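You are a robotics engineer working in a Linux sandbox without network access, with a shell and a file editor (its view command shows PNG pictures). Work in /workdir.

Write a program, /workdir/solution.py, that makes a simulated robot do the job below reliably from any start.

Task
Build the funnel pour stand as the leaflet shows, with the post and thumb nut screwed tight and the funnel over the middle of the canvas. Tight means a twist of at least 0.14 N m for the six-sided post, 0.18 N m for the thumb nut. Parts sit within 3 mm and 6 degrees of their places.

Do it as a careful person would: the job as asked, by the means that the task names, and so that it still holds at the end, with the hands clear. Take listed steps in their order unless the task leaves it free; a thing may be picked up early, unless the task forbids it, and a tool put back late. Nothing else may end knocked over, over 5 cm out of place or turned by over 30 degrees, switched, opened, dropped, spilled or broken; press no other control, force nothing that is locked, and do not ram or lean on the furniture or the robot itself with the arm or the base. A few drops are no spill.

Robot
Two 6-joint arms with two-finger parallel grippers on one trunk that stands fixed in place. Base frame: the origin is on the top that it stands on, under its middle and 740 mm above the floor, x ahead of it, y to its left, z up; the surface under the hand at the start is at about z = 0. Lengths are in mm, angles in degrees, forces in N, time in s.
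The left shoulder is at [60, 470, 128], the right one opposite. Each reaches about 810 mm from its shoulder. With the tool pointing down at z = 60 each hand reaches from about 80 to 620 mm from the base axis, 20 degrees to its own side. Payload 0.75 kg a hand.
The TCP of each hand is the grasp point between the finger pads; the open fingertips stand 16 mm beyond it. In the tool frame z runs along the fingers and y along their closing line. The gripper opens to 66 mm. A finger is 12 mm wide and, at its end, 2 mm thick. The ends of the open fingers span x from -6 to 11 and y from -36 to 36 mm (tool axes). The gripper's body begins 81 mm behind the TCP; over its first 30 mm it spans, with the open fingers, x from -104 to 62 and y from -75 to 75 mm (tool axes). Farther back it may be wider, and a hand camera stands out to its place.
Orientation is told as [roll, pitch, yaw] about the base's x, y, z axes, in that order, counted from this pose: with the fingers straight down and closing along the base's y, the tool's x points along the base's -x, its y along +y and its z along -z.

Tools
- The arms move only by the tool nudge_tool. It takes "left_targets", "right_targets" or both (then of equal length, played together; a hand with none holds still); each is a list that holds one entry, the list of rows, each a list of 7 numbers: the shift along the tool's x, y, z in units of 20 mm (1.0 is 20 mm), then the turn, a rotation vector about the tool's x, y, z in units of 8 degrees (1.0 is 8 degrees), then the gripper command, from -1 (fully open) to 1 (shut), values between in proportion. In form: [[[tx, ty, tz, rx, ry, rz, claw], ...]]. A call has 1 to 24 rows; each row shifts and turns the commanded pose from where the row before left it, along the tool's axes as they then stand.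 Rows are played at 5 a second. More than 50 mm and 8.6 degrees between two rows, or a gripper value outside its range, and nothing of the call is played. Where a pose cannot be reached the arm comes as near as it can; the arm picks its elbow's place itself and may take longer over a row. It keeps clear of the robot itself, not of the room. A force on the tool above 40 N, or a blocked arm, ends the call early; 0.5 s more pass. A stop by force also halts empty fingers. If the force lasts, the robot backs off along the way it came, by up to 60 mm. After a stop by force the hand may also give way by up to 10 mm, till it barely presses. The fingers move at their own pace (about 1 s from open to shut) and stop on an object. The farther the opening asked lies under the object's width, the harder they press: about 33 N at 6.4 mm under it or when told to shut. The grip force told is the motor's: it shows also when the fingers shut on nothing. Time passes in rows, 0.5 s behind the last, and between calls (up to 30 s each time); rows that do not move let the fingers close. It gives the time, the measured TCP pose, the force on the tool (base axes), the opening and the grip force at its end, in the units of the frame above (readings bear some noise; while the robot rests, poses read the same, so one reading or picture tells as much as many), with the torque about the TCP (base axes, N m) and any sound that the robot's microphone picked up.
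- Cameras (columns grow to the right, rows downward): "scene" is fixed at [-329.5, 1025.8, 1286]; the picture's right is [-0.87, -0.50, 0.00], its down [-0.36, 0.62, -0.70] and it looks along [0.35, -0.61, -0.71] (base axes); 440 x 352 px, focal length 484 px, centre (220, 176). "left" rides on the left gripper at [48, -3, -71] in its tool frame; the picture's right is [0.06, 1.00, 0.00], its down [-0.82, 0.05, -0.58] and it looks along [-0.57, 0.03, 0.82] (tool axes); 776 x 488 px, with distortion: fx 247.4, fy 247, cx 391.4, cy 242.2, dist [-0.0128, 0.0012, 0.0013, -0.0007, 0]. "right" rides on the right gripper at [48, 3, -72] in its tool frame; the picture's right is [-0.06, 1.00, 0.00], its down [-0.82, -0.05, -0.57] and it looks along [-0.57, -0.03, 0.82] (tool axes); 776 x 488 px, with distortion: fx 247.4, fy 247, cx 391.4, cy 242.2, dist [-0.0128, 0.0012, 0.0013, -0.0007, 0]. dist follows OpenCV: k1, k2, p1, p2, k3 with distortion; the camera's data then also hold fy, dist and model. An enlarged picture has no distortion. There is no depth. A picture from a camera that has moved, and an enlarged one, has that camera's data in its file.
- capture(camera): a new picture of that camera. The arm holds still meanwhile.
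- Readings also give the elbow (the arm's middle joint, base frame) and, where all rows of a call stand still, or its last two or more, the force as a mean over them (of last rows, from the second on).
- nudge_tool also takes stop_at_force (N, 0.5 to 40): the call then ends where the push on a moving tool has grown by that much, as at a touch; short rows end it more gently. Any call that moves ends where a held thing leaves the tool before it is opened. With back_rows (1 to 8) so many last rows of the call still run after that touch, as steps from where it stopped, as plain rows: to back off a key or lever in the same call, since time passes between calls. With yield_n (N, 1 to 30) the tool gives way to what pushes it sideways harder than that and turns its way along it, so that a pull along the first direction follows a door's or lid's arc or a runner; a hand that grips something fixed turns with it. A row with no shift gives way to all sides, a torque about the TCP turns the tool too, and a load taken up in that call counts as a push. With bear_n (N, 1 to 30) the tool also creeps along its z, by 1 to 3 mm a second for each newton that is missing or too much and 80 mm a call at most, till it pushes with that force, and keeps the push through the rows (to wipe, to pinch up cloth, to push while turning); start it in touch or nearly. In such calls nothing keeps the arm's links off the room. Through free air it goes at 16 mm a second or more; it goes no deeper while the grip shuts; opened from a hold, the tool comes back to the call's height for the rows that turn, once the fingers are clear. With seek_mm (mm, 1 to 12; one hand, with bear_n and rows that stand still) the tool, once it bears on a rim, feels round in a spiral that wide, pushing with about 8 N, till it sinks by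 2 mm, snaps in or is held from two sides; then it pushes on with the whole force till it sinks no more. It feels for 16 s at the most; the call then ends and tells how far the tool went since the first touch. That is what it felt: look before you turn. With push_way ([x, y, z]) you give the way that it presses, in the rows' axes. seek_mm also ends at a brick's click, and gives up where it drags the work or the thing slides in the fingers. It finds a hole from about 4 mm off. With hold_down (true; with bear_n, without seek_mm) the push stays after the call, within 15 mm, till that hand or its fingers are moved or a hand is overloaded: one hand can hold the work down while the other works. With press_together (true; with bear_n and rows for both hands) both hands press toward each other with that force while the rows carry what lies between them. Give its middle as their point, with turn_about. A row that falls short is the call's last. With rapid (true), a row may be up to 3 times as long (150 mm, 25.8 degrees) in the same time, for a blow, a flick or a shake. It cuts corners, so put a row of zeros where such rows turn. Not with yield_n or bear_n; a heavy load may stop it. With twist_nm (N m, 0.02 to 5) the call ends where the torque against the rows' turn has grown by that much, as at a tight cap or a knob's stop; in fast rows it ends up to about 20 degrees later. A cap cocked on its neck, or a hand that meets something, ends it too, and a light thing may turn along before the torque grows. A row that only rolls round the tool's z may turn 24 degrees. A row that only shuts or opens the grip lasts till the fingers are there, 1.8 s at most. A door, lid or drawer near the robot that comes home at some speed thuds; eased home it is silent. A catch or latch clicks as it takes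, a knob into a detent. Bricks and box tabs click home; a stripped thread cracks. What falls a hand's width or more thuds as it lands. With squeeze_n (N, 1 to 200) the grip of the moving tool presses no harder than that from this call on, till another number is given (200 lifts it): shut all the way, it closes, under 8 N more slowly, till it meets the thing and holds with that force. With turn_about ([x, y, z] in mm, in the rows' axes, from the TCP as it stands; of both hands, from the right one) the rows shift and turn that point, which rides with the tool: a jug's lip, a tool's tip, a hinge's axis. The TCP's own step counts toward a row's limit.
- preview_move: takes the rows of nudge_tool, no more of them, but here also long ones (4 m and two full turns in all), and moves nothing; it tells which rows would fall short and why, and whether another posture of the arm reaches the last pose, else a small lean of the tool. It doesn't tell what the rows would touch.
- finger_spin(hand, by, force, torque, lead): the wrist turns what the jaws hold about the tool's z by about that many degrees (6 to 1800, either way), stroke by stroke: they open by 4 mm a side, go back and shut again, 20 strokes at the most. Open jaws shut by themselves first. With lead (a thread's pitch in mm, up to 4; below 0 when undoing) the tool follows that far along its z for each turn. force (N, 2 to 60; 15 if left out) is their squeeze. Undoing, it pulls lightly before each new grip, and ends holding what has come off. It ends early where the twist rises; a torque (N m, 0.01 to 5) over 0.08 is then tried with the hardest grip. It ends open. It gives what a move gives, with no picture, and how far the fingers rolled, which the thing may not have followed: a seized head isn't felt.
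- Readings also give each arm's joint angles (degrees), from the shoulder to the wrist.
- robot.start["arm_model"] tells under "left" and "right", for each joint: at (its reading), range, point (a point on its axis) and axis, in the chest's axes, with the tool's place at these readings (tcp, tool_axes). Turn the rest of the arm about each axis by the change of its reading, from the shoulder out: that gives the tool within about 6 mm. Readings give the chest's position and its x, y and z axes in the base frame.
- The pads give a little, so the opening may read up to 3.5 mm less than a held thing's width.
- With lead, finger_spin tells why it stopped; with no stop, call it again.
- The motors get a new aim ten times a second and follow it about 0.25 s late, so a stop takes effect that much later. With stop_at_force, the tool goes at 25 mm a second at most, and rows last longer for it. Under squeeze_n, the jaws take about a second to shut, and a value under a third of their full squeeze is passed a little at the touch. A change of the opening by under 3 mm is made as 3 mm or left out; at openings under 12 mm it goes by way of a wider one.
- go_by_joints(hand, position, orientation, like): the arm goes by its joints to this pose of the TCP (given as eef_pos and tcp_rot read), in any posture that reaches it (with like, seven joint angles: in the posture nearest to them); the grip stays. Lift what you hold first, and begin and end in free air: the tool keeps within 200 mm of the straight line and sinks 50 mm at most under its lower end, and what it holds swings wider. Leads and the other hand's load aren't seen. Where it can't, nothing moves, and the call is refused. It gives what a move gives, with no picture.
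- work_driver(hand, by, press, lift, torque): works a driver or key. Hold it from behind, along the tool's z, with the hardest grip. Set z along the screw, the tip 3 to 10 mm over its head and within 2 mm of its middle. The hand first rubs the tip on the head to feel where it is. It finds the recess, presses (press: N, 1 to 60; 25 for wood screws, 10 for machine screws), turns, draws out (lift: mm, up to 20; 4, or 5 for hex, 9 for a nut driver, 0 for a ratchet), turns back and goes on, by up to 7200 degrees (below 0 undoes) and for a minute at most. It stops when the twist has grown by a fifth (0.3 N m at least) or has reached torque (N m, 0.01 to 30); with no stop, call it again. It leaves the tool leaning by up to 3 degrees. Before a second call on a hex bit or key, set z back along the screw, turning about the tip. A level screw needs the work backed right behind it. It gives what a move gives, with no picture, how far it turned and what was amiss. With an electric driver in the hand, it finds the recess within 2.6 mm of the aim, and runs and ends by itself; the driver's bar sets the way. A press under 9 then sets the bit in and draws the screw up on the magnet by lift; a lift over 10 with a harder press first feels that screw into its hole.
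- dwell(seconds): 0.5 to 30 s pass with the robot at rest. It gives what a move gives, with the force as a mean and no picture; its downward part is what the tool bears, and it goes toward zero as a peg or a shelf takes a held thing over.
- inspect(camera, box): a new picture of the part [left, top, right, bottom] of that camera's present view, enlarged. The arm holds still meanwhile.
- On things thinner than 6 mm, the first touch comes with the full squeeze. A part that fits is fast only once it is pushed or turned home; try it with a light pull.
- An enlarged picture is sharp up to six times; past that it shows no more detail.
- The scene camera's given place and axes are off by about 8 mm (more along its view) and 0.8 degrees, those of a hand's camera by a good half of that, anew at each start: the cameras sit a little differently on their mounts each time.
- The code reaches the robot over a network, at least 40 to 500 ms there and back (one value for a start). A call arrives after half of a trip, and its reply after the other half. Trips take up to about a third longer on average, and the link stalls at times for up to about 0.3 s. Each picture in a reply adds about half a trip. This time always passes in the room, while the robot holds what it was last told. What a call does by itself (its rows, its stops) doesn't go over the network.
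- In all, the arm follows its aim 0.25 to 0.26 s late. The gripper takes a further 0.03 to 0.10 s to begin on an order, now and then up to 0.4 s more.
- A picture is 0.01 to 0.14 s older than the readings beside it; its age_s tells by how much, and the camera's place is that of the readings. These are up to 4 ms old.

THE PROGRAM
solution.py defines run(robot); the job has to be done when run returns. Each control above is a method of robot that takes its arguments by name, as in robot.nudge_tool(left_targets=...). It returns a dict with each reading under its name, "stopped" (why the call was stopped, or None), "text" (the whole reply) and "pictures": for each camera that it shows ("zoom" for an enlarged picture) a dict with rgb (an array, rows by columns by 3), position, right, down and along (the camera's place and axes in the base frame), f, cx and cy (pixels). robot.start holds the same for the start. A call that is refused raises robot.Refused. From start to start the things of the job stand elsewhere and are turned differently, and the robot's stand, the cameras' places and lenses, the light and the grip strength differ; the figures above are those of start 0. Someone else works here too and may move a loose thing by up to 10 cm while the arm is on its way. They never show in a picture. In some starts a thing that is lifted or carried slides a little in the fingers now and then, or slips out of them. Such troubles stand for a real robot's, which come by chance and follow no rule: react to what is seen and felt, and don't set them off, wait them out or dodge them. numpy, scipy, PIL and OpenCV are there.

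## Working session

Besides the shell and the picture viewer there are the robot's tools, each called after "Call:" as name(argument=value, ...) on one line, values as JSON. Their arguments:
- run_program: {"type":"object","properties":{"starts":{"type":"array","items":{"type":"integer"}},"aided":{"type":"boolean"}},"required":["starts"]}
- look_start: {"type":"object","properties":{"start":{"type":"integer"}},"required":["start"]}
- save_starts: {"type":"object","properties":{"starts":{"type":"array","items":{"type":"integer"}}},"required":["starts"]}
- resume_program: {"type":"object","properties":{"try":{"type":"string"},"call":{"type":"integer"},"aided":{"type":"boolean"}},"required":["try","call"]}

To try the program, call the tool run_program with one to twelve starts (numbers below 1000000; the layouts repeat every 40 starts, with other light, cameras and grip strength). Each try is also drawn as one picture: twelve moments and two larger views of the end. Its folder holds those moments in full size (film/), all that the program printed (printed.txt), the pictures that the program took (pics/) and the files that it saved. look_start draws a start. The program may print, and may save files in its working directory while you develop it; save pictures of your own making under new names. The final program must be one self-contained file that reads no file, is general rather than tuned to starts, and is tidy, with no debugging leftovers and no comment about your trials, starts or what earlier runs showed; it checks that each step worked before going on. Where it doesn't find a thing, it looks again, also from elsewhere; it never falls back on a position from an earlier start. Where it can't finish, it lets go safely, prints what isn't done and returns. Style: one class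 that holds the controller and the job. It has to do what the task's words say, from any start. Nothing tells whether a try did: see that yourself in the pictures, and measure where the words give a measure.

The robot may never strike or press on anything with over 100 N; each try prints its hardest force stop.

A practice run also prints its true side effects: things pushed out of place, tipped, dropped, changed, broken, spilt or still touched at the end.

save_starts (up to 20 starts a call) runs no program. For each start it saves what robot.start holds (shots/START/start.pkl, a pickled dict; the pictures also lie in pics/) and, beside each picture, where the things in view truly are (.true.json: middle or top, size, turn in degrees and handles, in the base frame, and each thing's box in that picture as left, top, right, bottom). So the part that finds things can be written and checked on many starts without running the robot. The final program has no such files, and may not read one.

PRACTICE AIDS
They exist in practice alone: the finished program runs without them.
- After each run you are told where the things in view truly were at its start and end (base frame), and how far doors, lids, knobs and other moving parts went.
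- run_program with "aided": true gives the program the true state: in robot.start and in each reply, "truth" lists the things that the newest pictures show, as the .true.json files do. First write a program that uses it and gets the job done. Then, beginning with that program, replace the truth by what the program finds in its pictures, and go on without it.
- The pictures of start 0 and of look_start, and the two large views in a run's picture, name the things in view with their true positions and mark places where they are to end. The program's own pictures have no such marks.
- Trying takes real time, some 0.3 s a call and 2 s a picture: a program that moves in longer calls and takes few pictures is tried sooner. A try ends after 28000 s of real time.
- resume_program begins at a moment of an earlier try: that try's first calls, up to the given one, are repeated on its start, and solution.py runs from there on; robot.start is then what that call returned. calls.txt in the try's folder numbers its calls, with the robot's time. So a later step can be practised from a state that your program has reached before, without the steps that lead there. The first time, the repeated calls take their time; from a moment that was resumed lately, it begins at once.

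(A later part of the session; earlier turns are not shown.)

View /workdir/pics/a.png

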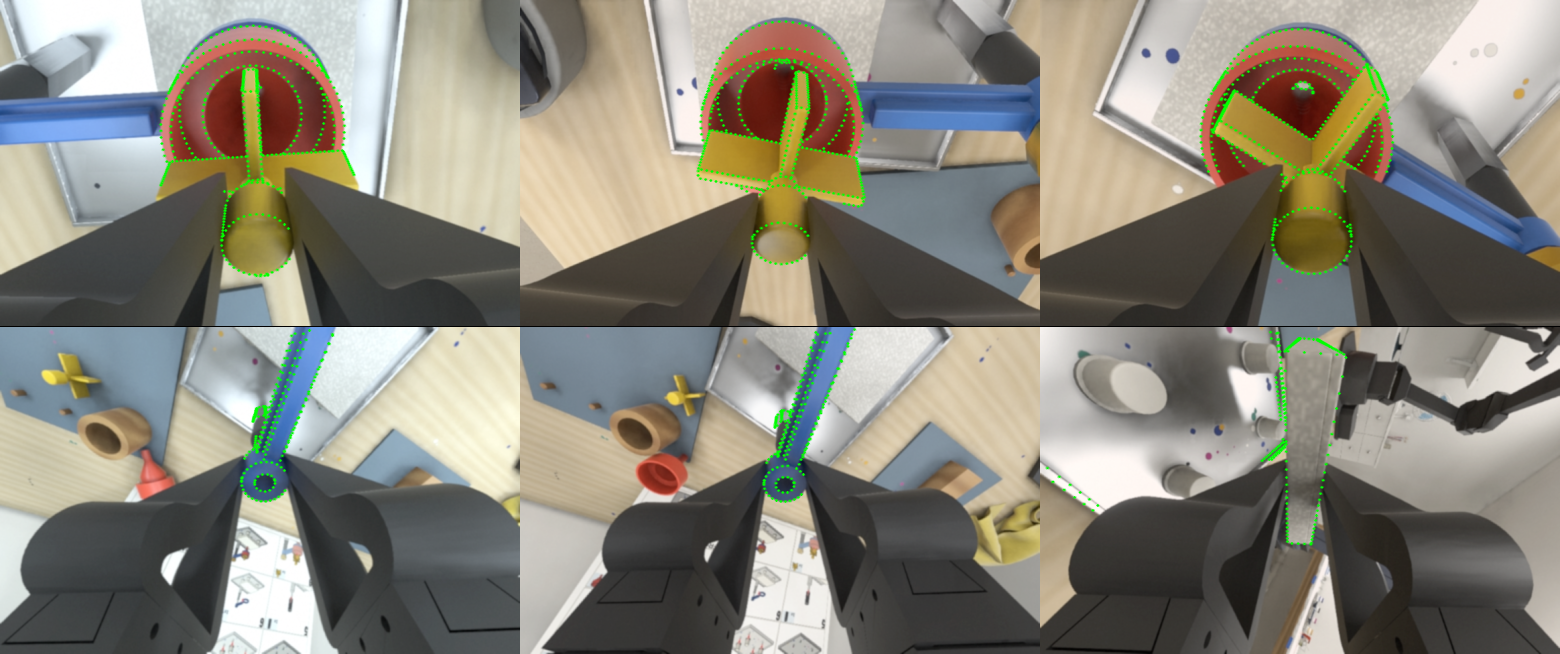

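```bash
cd /workdir; ls; wc -l src/*.py; ls runs | tail -8
```

```text
dev
pics
runs
shots
solution.py
src
start0
  214 src/a_geometry.py
  110 src/b_shapes.py
   99 src/c_parts.py
  175 src/d_vision.py
  193 src/e_find.py
  353 src/f_plan.py
  691 src/m_control.py
 1835 total
027_start3
027_start36
028_start2
028_start3
028_start36
029_start2
029_start3
030_start3
```

```bash
cd /workdir; sed -n 1,420p src/m_control.py
```

```text
# ---------------------------------------------------------------- the controller and the job

PARTS = ["canvas", "funnel", "ring arm", "divider", "nut", "sleeve"] + 4 * ["riser"]
# What a part is put on, the point of that which it aims at, and the part's pose from there in the pan's axes.
SEATS = {"canvas": ("pan", MIDDLE, shift(30 * Z)), "post": ("pan", STUD, np.eye(4)),
         "sleeve": ("post", 151 * Z, shift(-83 * Z)), "ring arm": ("post", 151 * Z, shift(-33 * Z) @ turn(Z, -82)),
         "nut": ("post", 151 * Z, shift(-13 * Z)), "funnel": ("ring arm", 105 * X, shift(-42 * Z)),
         "divider": ("funnel", 74 * Z, shift(-21 * Z))}
SURVEY = [(0, 0, 0, 0, 420), (-110, -20, 10, -20, 340), (-80, 0, 110, -10, 330), (30, 20, 70, 0, 340),
          (110, 10, -10, 20, 360), (0, -20, -100, 15, 350), (70, -170, -60, 15, 340), (-40, -230, -120, 20, 350),
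          (-20, -240, -10, 5, 340)]
LEAD = np.array([9, 4, 4, 3, 3, 3])


class Setback(Exception):
    """A step went wrong. It may be tried again from a fresh look."""


def check(good, trouble):
    if not good:
        raise Setback(trouble)
    return good


class FunnelStand:
    def __init__(self, robot):
        self.robot = robot
        self.left, self.right = self.arms = [make_arm(robot.start, hand) for hand in ("left", "right")]
        self.fixtures, self.parts, self.pan = [], [], None
        self.cloths = np.zeros((0, 3))
        self.note(robot.start)

    # ------------------------------------------------------------ what is where

    def things(self, *but):
        """Everything known on the table, but for these and for what the hands hold."""
        but = [*but, *(arm.held for arm in self.arms)]
        return [thing for thing in [*self.fixtures, self.pan, *self.parts] if thing and all(thing is not b for b in but)]

    def blockers(self, *but):
        held = [arm.held for arm in self.arms if arm.held and all(arm.held is not b for b in but)]
        return [thing for thing in self.things(*but) if thing.name != "board"] + held

    def scene(self, *but):
        return make_scene(self.things(*but), np.vstack([self.cloths, ROBOT]))

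    def named(self, name):
        return next(thing for thing in [*self.fixtures, self.pan, *self.parts] if thing.name == name)

    def arm_for(self, point):
        return min(self.arms, key=lambda arm: length(arm.shoulder - point))

    def over(self, base):
        """A board or the pan, and the things on it."""
        into, size = inverse(base.pose), base.shape.corners.max(0)
        return [thing for thing in self.things() if (abs(apply(into, middle_of(thing))) < size)[:2].all()]

    def carry(self, base, pose):
        """Takes a board or the pan to have that pose, and the things on it to have gone along."""
        move = pose @ inverse(base.pose)
        for thing in self.over(base):
            thing.pose = move @ thing.pose

    # ------------------------------------------------------------ moving

    def note(self, reply):
        self.reading = reply
        for arm in self.arms:
            arm.q = told_joints(arm, read_pose(reply, arm.hand))
            arm.gap = reply[arm.hand + "_finger_gap"]
            arm.tool = true_tool(arm, arm.q)
            if arm.held:
                arm.held.pose = arm.tool @ arm.grip

    def send(self, arm, moves, **options):
        """Plays the rows; tells why the robot stopped short, if it did."""
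        rows = [[*(move[:3] / 20).tolist(), *(move[3:] / 8).tolist(), float(arm.claw)] for move in moves]
        self.note(self.robot.nudge_tool(**{arm.hand + "_targets": [rows]}, **options))
        stopped = self.reading["stopped"]
        if stopped:
            arm.play = -joint_slack(arm, arm.q)[0]
        if arm.held and ("left the tool" in str(stopped) or arm.gap < arm.width - 8):
            name, arm.held = arm.held.name, None
            raise Setback(f"the {name} slipped from the fingers")
        return stopped

    def follow(self, arm, path, touching=False):
        """Leads the joints through a list of angles, ahead of them by their sag and by the play of their friction."""
        path = np.vstack([arm.q, path])
        sag, most = joint_slack(arm, path)
        plays = [arm.play]
        for step, limit in zip(np.diff(path, axis=0), most[1:]):
            play, way = np.clip(plays[-1], -limit, limit), np.sign(step)
            plays.append(play + (way * limit - play) * ramp(abs(step), 0, 0.08))
        poses = told_tool(arm, path + plays + sag)
        moves = []
        for move in inverse(poses[:-1]) @ poses[1:]:
            count = 1 + int(max(length(move[:3, 3]) / 48, length(twist_of(move)[3:]) / 8.3))
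            parts = np.array([motion(twist_of(move) * k / count) for k in range(count + 1)])
            moves += [twist_of(part) for part in inverse(parts[:-1]) @ parts[1:]]
        for first in range(0, len(moves), 24):
            stopped = self.send(arm, moves[first:first + 24])
            if stopped:
                check(touching, f"the {arm.hand} arm was stopped: {stopped}")
                return
        arm.play = path[-1] + plays[-1] - arm.q
        if not touching:
            sliding = way * (arm.q - path[max(0, len(path) - 4)]) > 0.1
            arm.play = np.where(sliding, way * limit, np.clip(arm.play, -limit, limit))

    def glide(self, arm, goal, stride=12, touching=False):
        """Moves the tool in a straight line, by about that many mm a row."""
        move = twist_of(inverse(arm.tool) @ goal)
        count = 2 + int(max(length(move[:3]) / stride, length(move[3:]) / min(stride, 6)))
        path = joints_for(arm, np.array([between(arm.tool, goal, (k + 1) / count) for k in range(count)]))
        check(abs(np.diff([arm.q, *path], axis=0)).max() < 40 and leeway(arm, path[-1]) > -4, "a pose is out of reach")
        self.follow(arm, path, touching)

    def settle(self, arm, goal, within=0.8):
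        for _ in range(4):
            if length(twist_of(inverse(arm.tool) @ goal) * [1, 1, 0.5, 0.8, 0.8, 0.5]) < within:
                break
            self.glide(arm, goal)

    def sweep(self, arm, corners):
        """Moves the joints together, from one set of angles to the next."""
        path, pace = [arm.q], (18, 5) if arm.held else (30, 6.5)
        for corner in corners:
            poses = told_tool(arm, np.linspace(path[-1], corner, 21))
            moves = np.array([twist_of(move) for move in inverse(poses[:-1]) @ poses[1:]])
            count = 1 + int(20 * (length(moves.reshape(-1, 2, 3)) / pace).max())
            path += [*np.linspace(path[-1], corner, count + 1)[1:], corner]
        self.follow(arm, path[1:])

    def travel(self, arm, goal):
        """Goes to a pose in free air by a way that is clear, the other arm having made room."""
        for other in self.arms:
            if other is not arm:
                self.park(other)
        arm.parked = False
        self.sweep(arm, check(route(arm, self.scene(), goal), "there is no free way"))

    def park(self, arm):
        if not arm.parked:
            self.sweep(arm, check(route(arm, self.scene(), tool_pose((200, arm.side * 350, 260))), "there is no free way"))
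            arm.parked = True

    def set_gap(self, arm, gap, squeeze=200):
        if arm.claw != 1 - gap / 33:
            arm.claw = 1 - gap / 33
            self.send(arm, np.zeros((2, 6)), squeeze_n=squeeze)

    def back_off(self, arm, by=45):
        """Draws the hand back along its fingers, as far as the arm reaches."""
        self.glide(arm, within_reach(arm, arm.tool @ shift(-by * Z), 0), 8)

    def release(self, arm, gap):
        arm.held = None
        self.glide(arm, arm.tool)
        self.set_gap(arm, gap)
        self.back_off(arm)

    def roll(self, arm, degrees, **options):
        """Turns the wrist alone; tells why it stopped short, if it did."""
        count = int(np.clip(abs(degrees) / 5, 1, 24))
        return self.send(arm, count * [np.r_[0, 0, 0, 0, 0, degrees / count]], **options)

    # ------------------------------------------------------------ looking

    def look(self, arm, thing=None, below=0):
        """The hand's picture and, if a thing is given, an enlarged one of it, or of its hub and so much under that."""
        self.note(self.robot.dwell(seconds=0.5))
        views = [make_view(self.robot.capture(camera=arm.hand)["pictures"][arm.hand], arm, self.reading)]
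        if thing:
            corners = thing.shape.corners[length(thing.shape.corners[:, :2]) < (35 if below else np.inf)]
            margins = np.vstack([14 * STAR, 12 * STAR - below * Z])
            pixels = project(views[0], apply(thing.pose, corners)[:, None] + margins).reshape(-1, 2)
            box = np.clip([pixels.min(0), pixels.max(0)], 0, views[0].size).round().astype(int)
            if 8 < np.ptp(box, axis=0).min() and np.ptp(box, axis=0).max() < 420:
                reply = self.robot.inspect(camera=arm.hand, box=box.ravel().tolist())
                views.append(make_view(reply["pictures"]["zoom"], arm, self.reading))
        return views

    def look_round(self, point, distance, count, thing=None):
        """Pictures of a place from several sides."""
        arm, views = self.arm_for(point), []
        for _ in range(count):
            eyes = [view.eye for view in views[::-1]]
            self.travel(arm, plan_sight(arm, self.scene(), self.blockers(thing), point, distance, eyes))
            self.set_gap(arm, OPEN)
            views += self.look(arm, thing)
        return views

    def scan(self, arm):
        """Looks over the arm's side of the table, and learns the arm's errors from the board that lies there."""
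        board, views = make_thing("board", shift((330, arm.side * 265, 0))), []
        set_errors(arm, np.zeros(18))
        arm.parked = False
        for x, y, yaw, lean, distance in SURVEY:
            tool = sight(arm, board.pose[:3, 3] + (x, arm.side * y, 0), arm.side * yaw, lean, distance)
            self.sweep(arm, [joints_for(arm, within_reach(arm, tool))])
            views += self.look(arm)
            arm.tint = find_tint(views)
            if len(views) == 1:
                board.pose = find_flat("board", views, [], [(180, 500), sorted(arm.side * np.array([100, 450]))])
            calibrate([arm], [board], views, (40, 30, 20, 10, 6) if len(views) < 5 else (15, 6))
            self.note(self.reading)
        self.sweep(arm, [joints_for(arm, tool_pose((200, arm.side * 350, 260)))])
        return board, views

    def survey(self):
        """Finds out how the arms truly stand, and where everything is."""
        self.fixtures, self.parts, self.pan = [], [], None
        self.park(self.left)
        (funnel_board, views), (riser_board, more) = self.scan(self.right), self.scan(self.left)
        views, boards = views + more, [funnel_board, riser_board]
        centre = (funnel_board.pose + riser_board.pose)[:2, 3] / 2
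        tray = make_thing("tray", find_flat("tray", views, [], centre[:, None] + [(-150, 120), (-70, 70)]))
        calibrate(self.arms, [*boards, tray], views, (25, 15, 10, 6, 4, 3, 2, 1.5, 1.5))
        self.note(self.reading)
        check(min(support(mark, views, [])[0] for mark in (*boards, tray)) > 0.45, "the boards and the pan aren't found")
        near = best_views(views, middle_of(tray), [])
        self.pan = make_thing("pan", max(tray.pose @ turn(Z, steps(0, 270, 90)),
                                         key=lambda pose: support(make_thing("pegs", pose), near, [])[0]))
        self.pan_yaw = heading(self.pan.pose[:3, 0])
        leaflets = [make_thing("leaflet", shift([*centre + (270, y), 0])) for y in steps(-60, 60, 30)]
        for leaflet in leaflets:
            fit(leaflet, views, [], FLAT, 25)
        leaflet = max(leaflets, key=lambda leaflet: sum(support(leaflet, views, [])))
        self.fixtures = [*boards, leaflet, make_thing("block", riser_board.pose @ shift((-40, 0, 6))),
                         make_thing("holder", funnel_board.pose @ shift((75, 60, 6))),
                         make_thing("peg", funnel_board.pose @ shift((90, -22, 6))),
                         make_thing("peg", funnel_board.pose @ shift((90, -80, 6)))]
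        self.parts = [make_thing("post", self.fixtures[-1].pose, SEATS["post"])]
        self.cloths = find_cloths(views)
        for name in PARTS:
            board = riser_board if name in ("riser", "canvas") else funnel_board
            own = [view for view in views if view.arm is self.arm_for(middle_of(board))]
            self.parts.append(make_thing(name, board.pose @ shift(-300 * Z), SEATS.get(name)))
            if not self.detect(self.parts[-1], own, middle_of(board), 220, 0.3):
                self.search(self.parts[-1])

    def detect(self, part, views, point, radius, least=0.42, poses=()):
        """Looks for the part in these views, within that radius of the point; tells whether it is found."""
        blockers, area = self.blockers(part), point[:2, None] + [-radius, radius]
        masks = blockers + [make_thing("cover", self.pan.pose)] * (part.name in ("riser", "canvas", "post"))
        seated = radius > 50 and part.seat and self.named(part.seat[0]).built
        poses = [*poses, self.entry_of(part)] if seated else poses
        levels = [0] + [48] * any(other.name == "canvas" and other.built for other in self.parts)
        levels += [140] if seated and part.name == "divider" else []
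        spots = [spot for level in levels for spot in likely_spots(part.name, views, masks, area, level, 1 + (radius > 50) * 2)]
        found = find(part.name, views, blockers, spots, poses)
        if found and found.score[0] > least:
            part.pose = tidied(found)
            return True
        return False

    def search(self, part):
        """Looks for a part that isn't where it was: first near there, then all over the table."""
        part.built = False
        last = np.clip(middle_of(part), (180, -420, 15), (430, 420, 15))
        for point in [last, *sorted(grid((200, 400), (-380, -130, 130, 380), [15]).reshape(-1, 3), key=lambda p: length(p - last))]:
            if self.detect(part, self.look_round(point, 280, 3), point, 190):
                return
        raise Setback(f"the {part.name} isn't to be found")

    def study(self, part):
        """Measures a part's pose from two sides, and follows up any neighbour that has moved."""
        for _ in range(3):
            views = self.look_round(middle_of(part), 130 + 1.3 * part.shape.radius, 2, part)
            if length(middle_of(part)[:2] - self.pan.pose[:2, 3]) < 120:
                self.track_pan(views)
            if self.detect(part, views, middle_of(part), 25, poses=[part.pose]):
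                break
            if not self.detect(part, views, middle_of(part), 130):
                self.search(part)
        else:
            raise Setback(f"the {part.name} can't be made out")
        for other in self.parts:
            if other is not part and not other.built and gone(other, views, self.blockers(other)):
                if not self.detect(other, views, middle_of(other), 130, poses=[other.pose]):
                    self.detect(other, self.look_round(middle_of(other), 280, 2), middle_of(other), 130, poses=[other.pose])

    def track_pan(self, views):
        """Fits the pan to these views; tells whether they bear it out."""
        level = make_thing("pan", shift(self.pan.pose[:3, 3] * [1, 1, 0]) @ turn(Z, heading(self.pan.pose[:3, 0])))
        seen = refit(level, views, self.blockers(self.pan), (2.5, 2.5, 1, 0.15, 0.15, 1), 25)
        if merit(seen) > 1.15:
            self.carry(self.pan, seen.pose)
        return merit(seen) > 1.15

    def track_base(self, part, views):
        """Fits the pan, and what the part is to be put on, to these views."""
        base, found = self.named(part.seat[0]), self.track_pan(views)
        if base is not self.pan:
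            spread, reach = ((0.7, 0.7, 0.3, 0.1, 0.1, 1), 0) if base.name == "post" else ((2, 2, 0.3, 0.2, 0.2, 1.5), 7)
            seen = refit(base, views, self.blockers(base), spread, reach)
            found = seen.score[0] > 0.4 or found and base.name == "post"
            base.pose = seen.pose if seen.score[0] > 0.4 else base.pose
        check(found, f"the {base.name} has moved")

    def study_pan(self):
        """Finds the pan anew, and follows the boards beside it."""
        for count in (1, 2, 3):
            views = self.look_round(middle_of(self.pan), 250 + 30 * count, count, self.pan)
            if not self.track_pan(views):
                pose = find_flat("tray", views, self.blockers(self.pan), self.pan.pose[:2, 3:] + [-120, 120])
                self.carry(self.pan, pose @ turn(Z, 90 * round(heading((inverse(pose) @ self.pan.pose)[:3, 0]) / 90)))
                if not self.track_pan(views):
                    continue
            for board in self.fixtures[:2]:
                seen = refit(board, views, self.blockers(), (2, 2, 0.01, 0.01, 0.01, 1), 15)
                if seen.score[0] > 0.5 and length(twist_of(inverse(board.pose) @ seen.pose)) > 2:
                    self.carry(board, seen.pose)
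            return
        raise Setback("the pan isn't to be found")

    def confirm(self, arm, part):
        """A last look, from just before the grasp, that the part is still there."""
        seen = refit(part, self.look(arm, part)[-1:], self.blockers(part), (2, 2, 0.2, 0.3, 0.3, 2))
        check(seen.score[0] > 0.42, f"the {part.name} has moved")
        part.pose = seen.pose

    def measure_grip(self, arm, views):
        """Finds how the part sits in the fingers."""
        part, blockers = arm.held, self.blockers(arm.held)
        best, most, sway = None, 0.35, min(18, 700 / part.shape.radius)
        spins = (0, 7, -7) if GRIPS.get(part.name, GRIPS["nut"]).period else (0,)
        for slide, tilt, spin in sorted(grid((0, 7, -7), (0, sway, -sway, 2 * sway, -2 * sway), spins).reshape(-1, 3), key=length):
            guess = make_thing(part.name, arm.tool @ shift(slide * Z) @ turn(Y, tilt) @ arm.grip @ turn(Z, spin))
            seek(guess, views, blockers, (2, 0.5, 2, 1.5, sway / 2.5, 3), arm.tool @ shift(9 * Z))
            score = support(guess, views, blockers)[0]
            if score > most:
                best, most = guess, score + 0.03
            if most > 0.7:
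                break
        part.pose = check(best, f"the {part.name} can't be made out in the fingers").pose
        arm.grip = inverse(arm.tool) @ part.pose

    # ------------------------------------------------------------ handling

    def take_hold(self, arm, part, width, squeeze=200):
        self.set_gap(arm, 0, squeeze)
        check(abs(arm.gap - width) < 6, f"the fingers missed the {part.name}")
        arm.held, arm.grip, arm.width, part.built = part, inverse(arm.tool) @ part.pose, arm.gap, False

    def lift(self, arm):
        """Raises the held part straight up, till it is clear of whatever it stood on or in."""
        skin, points = apply(arm.held.pose, arm.held.skin), self.scene().points
        top = points[cKDTree(skin[:, :2]).query(points[:, :2])[0] < 5, 2].max(initial=0)
        self.glide(arm, within_reach(arm, shift(np.clip(top + 10 - skin[:, 2].min(), 22, 100) * Z) @ arm.tool, 0), 6)

    def pick(self, arm, part, grasp):
        grip = GRIPS[part.name]
        self.travel(arm, part.pose @ grasp @ BACK)
        self.set_gap(arm, OPEN)
        self.confirm(arm, part)
        self.set_gap(arm, grip.wide)
        self.settle(arm, part.pose @ grasp @ shift(-25 * Z), 1.2)
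        self.glide(arm, part.pose @ grasp, 6)
        self.settle(arm, part.pose @ grasp, 1.5)
        self.take_hold(arm, part, grip.width, grip.squeeze)
        self.lift(arm)

    def seat_of(self, part):
        """Where the part belongs, given how the things under it stand."""
        base, point, pose = part.seat
        return frame(self.pan.pose[:3, :3], apply(self.named(base).pose, point)) @ pose

    def entry_of(self, part):
        """Where the part comes to rest when it is put on: on its seat, or at the start of its thread."""
        return self.seat_of(part) @ shift((THREADS[part.name].travel if part.name in THREADS else 0) * Z)

    def feel_down(self, arm, goal, level):
        """Sinks in short steps to that level over the goal, the wrist steering the part's foot; tells whether it got there."""
        heights = [np.inf, np.inf, np.inf, (arm.tool - goal)[2, 3]]
        while heights[-1] > level and heights[-4] - heights[-1] > 1.5:
            wrist = apply(arm.tool, -arm.links[2] * Z)
            foot = arm.held.pose[:3, 3] - wrist
            miss = ((goal - arm.tool) @ arm.grip)[:3, 3] * [0.6, 0.6, 0]
            self.glide(arm, shift(wrist - 1.5 * Z) @ swing(foot, foot + miss) @ shift(-wrist) @ arm.tool)
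            heights.append((arm.tool - goal)[2, 3])
        return heights[-1] <= level

    def lower(self, arm, goal, mouth):
        """Lowers what the hand holds through the mouth of its seat and home; tells whether it went."""
        def height():
            return (arm.tool - goal)[2, 3]

        self.settle(arm, shift((mouth + 14) * Z) @ goal, 1.5)
        self.glide(arm, shift((mouth + 8) * Z) @ goal, 3)
        for _ in range(3):
            level = height() if self.feel_down(arm, goal, mouth - 4) else -3
            while level > -3 and height() < level + 5:
                level = min(level, height()) - 12 if height() > 14 else -3
                self.glide(arm, shift(level * Z) @ goal, 3, touching=True)
            if height() < min(4.5, mouth / 2):
                return True
            if arm.held.seat[0] not in ("pan", "post"):
                break
            before = height()
            self.send(arm, np.zeros((3, 6)), bear_n=6, seek_mm=3, push_way=(-arm.tool[2, :3]).tolist())
            miss = (arm.tool - goal)[:3, 3] * [1, 1, 0]
            if height() > before - 1.5 or length(miss) > 5:
                break
            goal = shift(miss) @ goal
        return False

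    def insert(self, arm, part, place):
        """Brings the held part over its seat, takes aim there and lowers it, a little aside if it doesn't go."""
        grip = GRIPS[part.name]
        for aside in 1.2 * np.array([0 * X, 0 * X, X, -X, Y, -Y]):
            hover = shift((grip.mouth + 18) * Z) @ tool_at_seat(place, arm.grip, self.entry_of(part), grip.period)
            if length(twist_of(inverse(arm.tool) @ hover)) > 20:
                self.travel(arm, hover)
            self.settle(arm, hover, 3)
            views = self.look(arm, part, 30)
            self.measure_grip(arm, views[-1:])
```

```bash
cd /workdir; sed -n 420,700p src/m_control.py
```

```text
            self.measure_grip(arm, views[-1:])
            self.track_base(part, views)
            goal = shift(aside) @ tool_at_seat(place, arm.grip, self.entry_of(part), grip.period)
            check(strain(arm, goal) + crowding(self.scene(), grip.wide, goal) < np.inf, f"the {part.name} is held askew")
            if self.lower(arm, goal, grip.mouth):
                return
            self.glide(arm, shift((goal[2, 3] + grip.mouth + 12 - arm.tool[2, 3]) * Z) @ arm.tool, 5)
        raise Setback(f"the {part.name} won't go on")

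    def set_down(self, arm, rest, place):
        """Leaves the held part at a resting pose on the table."""
        part, grip = arm.held, GRIPS[arm.held.name]
        self.travel(arm, shift(20 * Z) @ tool_at_seat(place, arm.grip, rest, grip.period))
        self.measure_grip(arm, self.look(arm, part)[-1:])
        self.glide(arm, shift(-2 * Z) @ tool_at_seat(place, arm.grip, rest, grip.period), 3, touching=True)
        self.release(arm, grip.wide)

    def shove(self, plan, pinch, rise=0):
        """Pushes something with the fingers, or pinches it, raises it so much and draws it along; tells how the hand moved.

        The joints are soft, so their aim runs ahead of them till they follow.
        """
        arm, goal = check(plan, "there is no room for the hand").arm, plan.move @ plan.tool
        self.travel(arm, plan.tool @ BACK)
        self.set_gap(arm, plan.gap)
        self.settle(arm, plan.tool @ shift(-20 * Z), 1.2)
        self.glide(arm, plan.tool, 6)
        self.settle(arm, plan.tool, 1.5)
        if pinch:
            self.set_gap(arm, 0, pinch)
        start, way = arm.tool, (goal - arm.tool)[:2, 3]
        target, aim = joints_for(arm, shift(rise * Z) @ goal), joints_for(arm, shift(3 * rise * Z) @ start)
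        for _ in range(14):
            rest = dot((goal - arm.tool)[:2, 3], unit(way))
            if rest < 0.5 + length(way) / 25:
                break
            ahead = arm.q + np.clip(aim - arm.q + (target - arm.q) * min(0.8, 22 / rest), -LEAD, LEAD)
            self.follow(arm, np.linspace(aim, ahead, 5), touching=True)
            aim = arm.q if self.reading["stopped"] else ahead
        move = shift((arm.tool - start)[:3, 3] * [1, 1, 0])
        self.release(arm, plan.gap)
        return move

    def free_hands(self):
        """Sets down what the hands hold, and draws them back."""
        for arm in self.arms:
            if arm.held:
                self.lift(arm)
                rest, place = check(plan_put_aside(arm, self.scene()), "there is no room to put the part down")
                self.set_down(arm, rest, place)
            elif not arm.parked:
                self.release(arm, min(arm.gap + 14, OPEN))

    def recover(self):
        """After a setback: frees the hands, and makes sure of the pan."""
        self.free_hands()
        if self.pan:
            self.study_pan()
        if self.pan and self.pan.built:
            self.place_pan(30)

    # ------------------------------------------------------------ the steps of the job

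    def place_pan(self, slack=8):
        """Slides the pan to where both arms can work on it."""
        for _ in range(6):
            goal = plan_pan_place(self.left, self.right, self.pan, self.things(*self.over(self.pan)), self.pan_yaw)
            way = length(twist_of(inverse(self.pan.pose) @ goal) * [1, 1, 0, 0, 0, 2])
            if way < slack:
                break
            plan = plan_drag(self.arms, self.scene(self.pan), self.pan, between(self.pan.pose, goal, min(1, 90 / way)))
            self.carry(self.pan, self.shove(plan, 200, 3) @ self.pan.pose)
            self.study_pan()
        self.pan.built = True

    def on_seat(self, part):
        """Whether the part sits where it belongs; a threaded one anywhere along its thread."""
        miss = inverse(self.seat_of(part)) @ part.pose
        high = 2 + (THREADS[part.name].travel + GRIPS[part.name].mouth / 2 if part.name in THREADS else 1.5)
        turned = abs(wrap(heading(miss[:3, 0]), 90)) if part.name == "divider" else 0
        return length(miss[:2, 3]) < 6 and -4 < miss[2, 3] < high and angle(miss[:3, 2], Z) < 7 and turned < 4

    def install(self, part):
        """Moves a part onto its seat, by way of a new grasp if need be."""
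        for _ in range(6):
            self.study(part)
            part.built = self.on_seat(part)
            if part.built:
                return
            seat = self.entry_of(part)
            plan = check(plan_move(self.arms, self.scene(part), part, seat), f"the {part.name} can't be grasped")
            self.pick(plan.arm, part, plan.grasp)
            if plan.seat is not seat:
                self.set_down(plan.arm, plan.seat, plan.place)
                continue
            self.insert(plan.arm, part, plan.place)
            if part.name in THREADS and lean_of(plan.arm.tool) < 4:
                self.roll(plan.arm, 140 - plan.arm.q[5], twist_nm=THREADS[part.name].twist)
            self.release(plan.arm, GRIPS[part.name].wide)
        raise Setback(f"the {part.name} doesn't stay on its seat")

    def install_riser(self, pin):
        """Puts on the pin the riser that is easiest to get at."""
        def room(riser):
            return self.scene(riser).tree.query(middle_of(riser) + 15 * Z)[0]

        loose = [part for part in self.parts if part.name == "riser" and not part.built]
        riser = max(loose, key=lambda riser: room(riser) + 1000 * (riser.seat is not None))
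        riser.seat = "pan", pin, np.eye(4)
        self.install(riser)

    def move_canvas(self, canvas):
        """Pinches the canvas at an edge, and lays it on the risers, its far edge first."""
        block = self.named("block")
        props = apply(block.pose, block.shape.corners)
        plan = check(plan_canvas(self.left, self.scene(canvas), canvas.pose, props, self.seat_of(canvas)),
                     "the canvas can't be grasped")
        arm, (_, tilt) = plan.arm, plan.pick
        self.travel(arm, shift(-4 * Z) @ canvas_stances(canvas.pose, plan.grasp, props, tilt)[0] @ BACK)
        self.set_gap(arm, OPEN)
        self.confirm(arm, canvas)
        under, holding = canvas_stances(canvas.pose, plan.grasp, props, tilt)
        self.settle(arm, shift(-4 * Z) @ under @ shift(-35 * Z), 1.5)
        self.glide(arm, shift(-4 * Z) @ under, 6)
        self.glide(arm, between(under, holding, 0.5), 4, touching=True)
        self.take_hold(arm, canvas, 17)
        arm.grip = inverse(plan.grasp)
        self.glide(arm, shift(25 * Z) @ holding, 5)
        arm.width = arm.gap

        spin, tilt = inverse(self.seat_of(canvas)) @ plan.place[0], plan.place[1]

        def stances():
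            seat = self.seat_of(canvas)
            short = shift(-8 * unit((seat @ spin @ plan.grasp)[:3, 2]))
            return canvas_stances(short @ seat @ spin, inverse(arm.grip), riser_tops(short @ seat), tilt)

        self.travel(arm, shift(22 * Z) @ stances()[1])
        views = self.look(arm)
        self.measure_grip(arm, views)
        under, holding = stances()
        self.settle(arm, shift(10 * Z) @ holding, 1.2)
        self.glide(arm, holding, 3, touching=True)
        arm.held = None
        self.set_gap(arm, OPEN)
        self.glide(arm, under, 3)
        self.glide(arm, shift(-5 * Z) @ under, 3)
        self.back_off(arm)
        canvas.pose = self.seat_of(canvas)

    def install_canvas(self, slack=1.5):
        """Lays the canvas on the risers, and nudges it till it is centred and square."""
        canvas = self.named("canvas")
        for _ in range(10):
            self.study(canvas)
            seat = self.seat_of(canvas)
            seat = seat @ turn(Z, 180 * round(heading((inverse(seat) @ canvas.pose)[:3, 0]) / 180))
            miss = twist_of(inverse(seat) @ canvas.pose)
            canvas.built = length(miss[:2]) < 30 and abs(miss[2]) < 4
            if not canvas.built:
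                self.move_canvas(canvas)
            elif length(miss[:2]) < slack and abs(miss[5]) < 1.3 * slack:
                return
            else:
                plan = plan_push(self.arms, self.scene(canvas), canvas, seat)
                self.shove(plan, 0)
                way = unit(plan.move[:3, 3])
                canvas.pose = shift(way * dot((seat - canvas.pose)[:3, 3], way)) @ canvas.pose
        raise Setback("the canvas won't come to its place")

    def tighten(self, part):
        """Screws a part down stroke by stroke, till the twist stops the wrist twice over."""
        thread, grip = THREADS[part.name], GRIPS[part.name]
        home = self.seat_of(part)
        above = np.clip(part.pose[2, 3] - home[2, 3], 0, thread.travel)
        tools = frame(turn(Z, heading(part.pose[:3, 0]) + np.arange(0, 360, thread.flats))[:, :3, :3], home[:3, 3]) @ grip.plain
        arm = min(self.arms, key=lambda arm: length(arm.shoulder - home[:3, 3]) - 25 * (arm is self.right))
        tool = tools[abs(joints_for(arm, tools)[:, 5] + 125).argmin()]
        self.travel(arm, within_reach(arm, shift((above + 25) * Z) @ tool, 0))
        self.set_gap(arm, grip.wide)
        for _ in range(int(2 * 360 * thread.travel / thread.pitch / thread.stroke)):
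            self.settle(arm, shift(above * Z) @ tool)
            self.set_gap(arm, 0)
            check(abs(arm.gap - grip.width) < 6, f"the fingers missed the {part.name}")
            start = arm.q[5]
            if self.roll(arm, thread.stroke, twist_nm=thread.twist):
                self.glide(arm, arm.tool)
                if self.roll(arm, 40, twist_nm=thread.twist):
                    part.pose = frame(turn(Z, heading(arm.tool[:3, 0]))[:3, :3], home[:3, 3])
                    self.release(arm, grip.wide)
                    return
            self.set_gap(arm, grip.wide)
            above = max(above - (arm.q[5] - start) / 360 * thread.pitch, 0)
            self.roll(arm, -thread.flats * round((arm.q[5] + 125) / thread.flats))
            tool = frame(turn(Z, heading(arm.tool[:3, 0]) + 180)[:3, :3], home[:3, 3]) @ grip.plain
        raise Setback(f"the {part.name} doesn't come tight")

    def screw_on(self, part):
        self.install(part)
        self.tighten(part)
        self.study(part)
        check(abs((part.pose - self.seat_of(part))[2, 3]) < 2.5, f"the {part.name} isn't down")

    def ring_offset(self, part):
        """By how much the ring arm, or the funnel in it, is turned anticlockwise from over the canvas's middle."""
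        self.study(part)
        centre = apply(part.pose, 45 * Z if part.name == "funnel" else 105 * X)
        return wrap(heading(apply(inverse(self.pan.pose), centre) - STUD) + 90)

    def centre_ring(self, part, slack):
        """Turns the ring arm till its ring, or the funnel in it, is over the canvas's middle.

        A clockwise turn keeps the nut tight. After one the other way, tightening the nut drags the arm back a bit.
        """
        ring = self.named("ring arm")
        riders = [thing for thing in map(self.named, ("ring arm", "funnel", "divider")) if thing.built]
        for _ in range(6):
            offset = self.ring_offset(part)
            if abs(offset) < slack:
                return
            ring.pose = frame((self.pan.pose @ turn(Z, offset - 90))[:3, :3], ring.pose[:3, 3])
            move = turn_about(ring.pose[:3, 3], Z, 8 * (offset < 0) - offset)
            self.shove(plan_ring_turn(self.arms, self.scene(*riders), ring.pose, 5 if part is ring else 20, move), 15)
            for rider in riders:
                rider.pose = move @ rider.pose
            self.tighten(self.named("nut"))
        raise Setback("the ring arm won't come over the canvas's middle")

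    def look_over(self):
        """A last check of what can shift, and the mending of it."""
        self.centre_ring(self.named("funnel"), 1)
        self.install(self.named("divider"))
        self.install_canvas(2.5)

    def withdraw(self):
        check(not any(arm.held for arm in self.arms), "a hand isn't free")
        for arm in self.arms:
            self.park(arm)

    def persist(self, step, mend):
        """Tries a step several times, mending things in between; tells whether it succeeded."""
        for attempt in range(8):
            try:
                if attempt:
                    mend()
                step()
                return True
            except (Setback, self.robot.Refused) as trouble:
                print("Setback:", trouble)
        return False

    def build(self):
        part = self.named
        todo = [("finding the parts", self.survey), ("placing the pan", self.place_pan),
                *((f"riser {k + 1}", lambda k=k: self.install_riser(PINS[k])) for k in range(4)),
                ("the canvas", self.install_canvas),
                ("the post", lambda: self.screw_on(part("post"))),
                ("the sleeve", lambda: self.install(part("sleeve"))),
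                ("the ring arm", lambda: self.install(part("ring arm"))),
                ("the thumb nut", lambda: self.screw_on(part("nut"))),
                ("the ring arm's turn", lambda: self.centre_ring(part("ring arm"), 0.7)),
                ("the funnel", lambda: self.install(part("funnel"))),
                ("the divider", lambda: self.install(part("divider"))),
                ("the last check", self.look_over)]
        while todo and self.persist(todo[0][1], self.recover):
            todo.pop(0)
        self.persist(self.withdraw, self.free_hands)
        print("Not done: " + ", ".join(what for what, _ in todo) if todo else "The stand is built.")


def run(robot):
    FunnelStand(robot).build()
```

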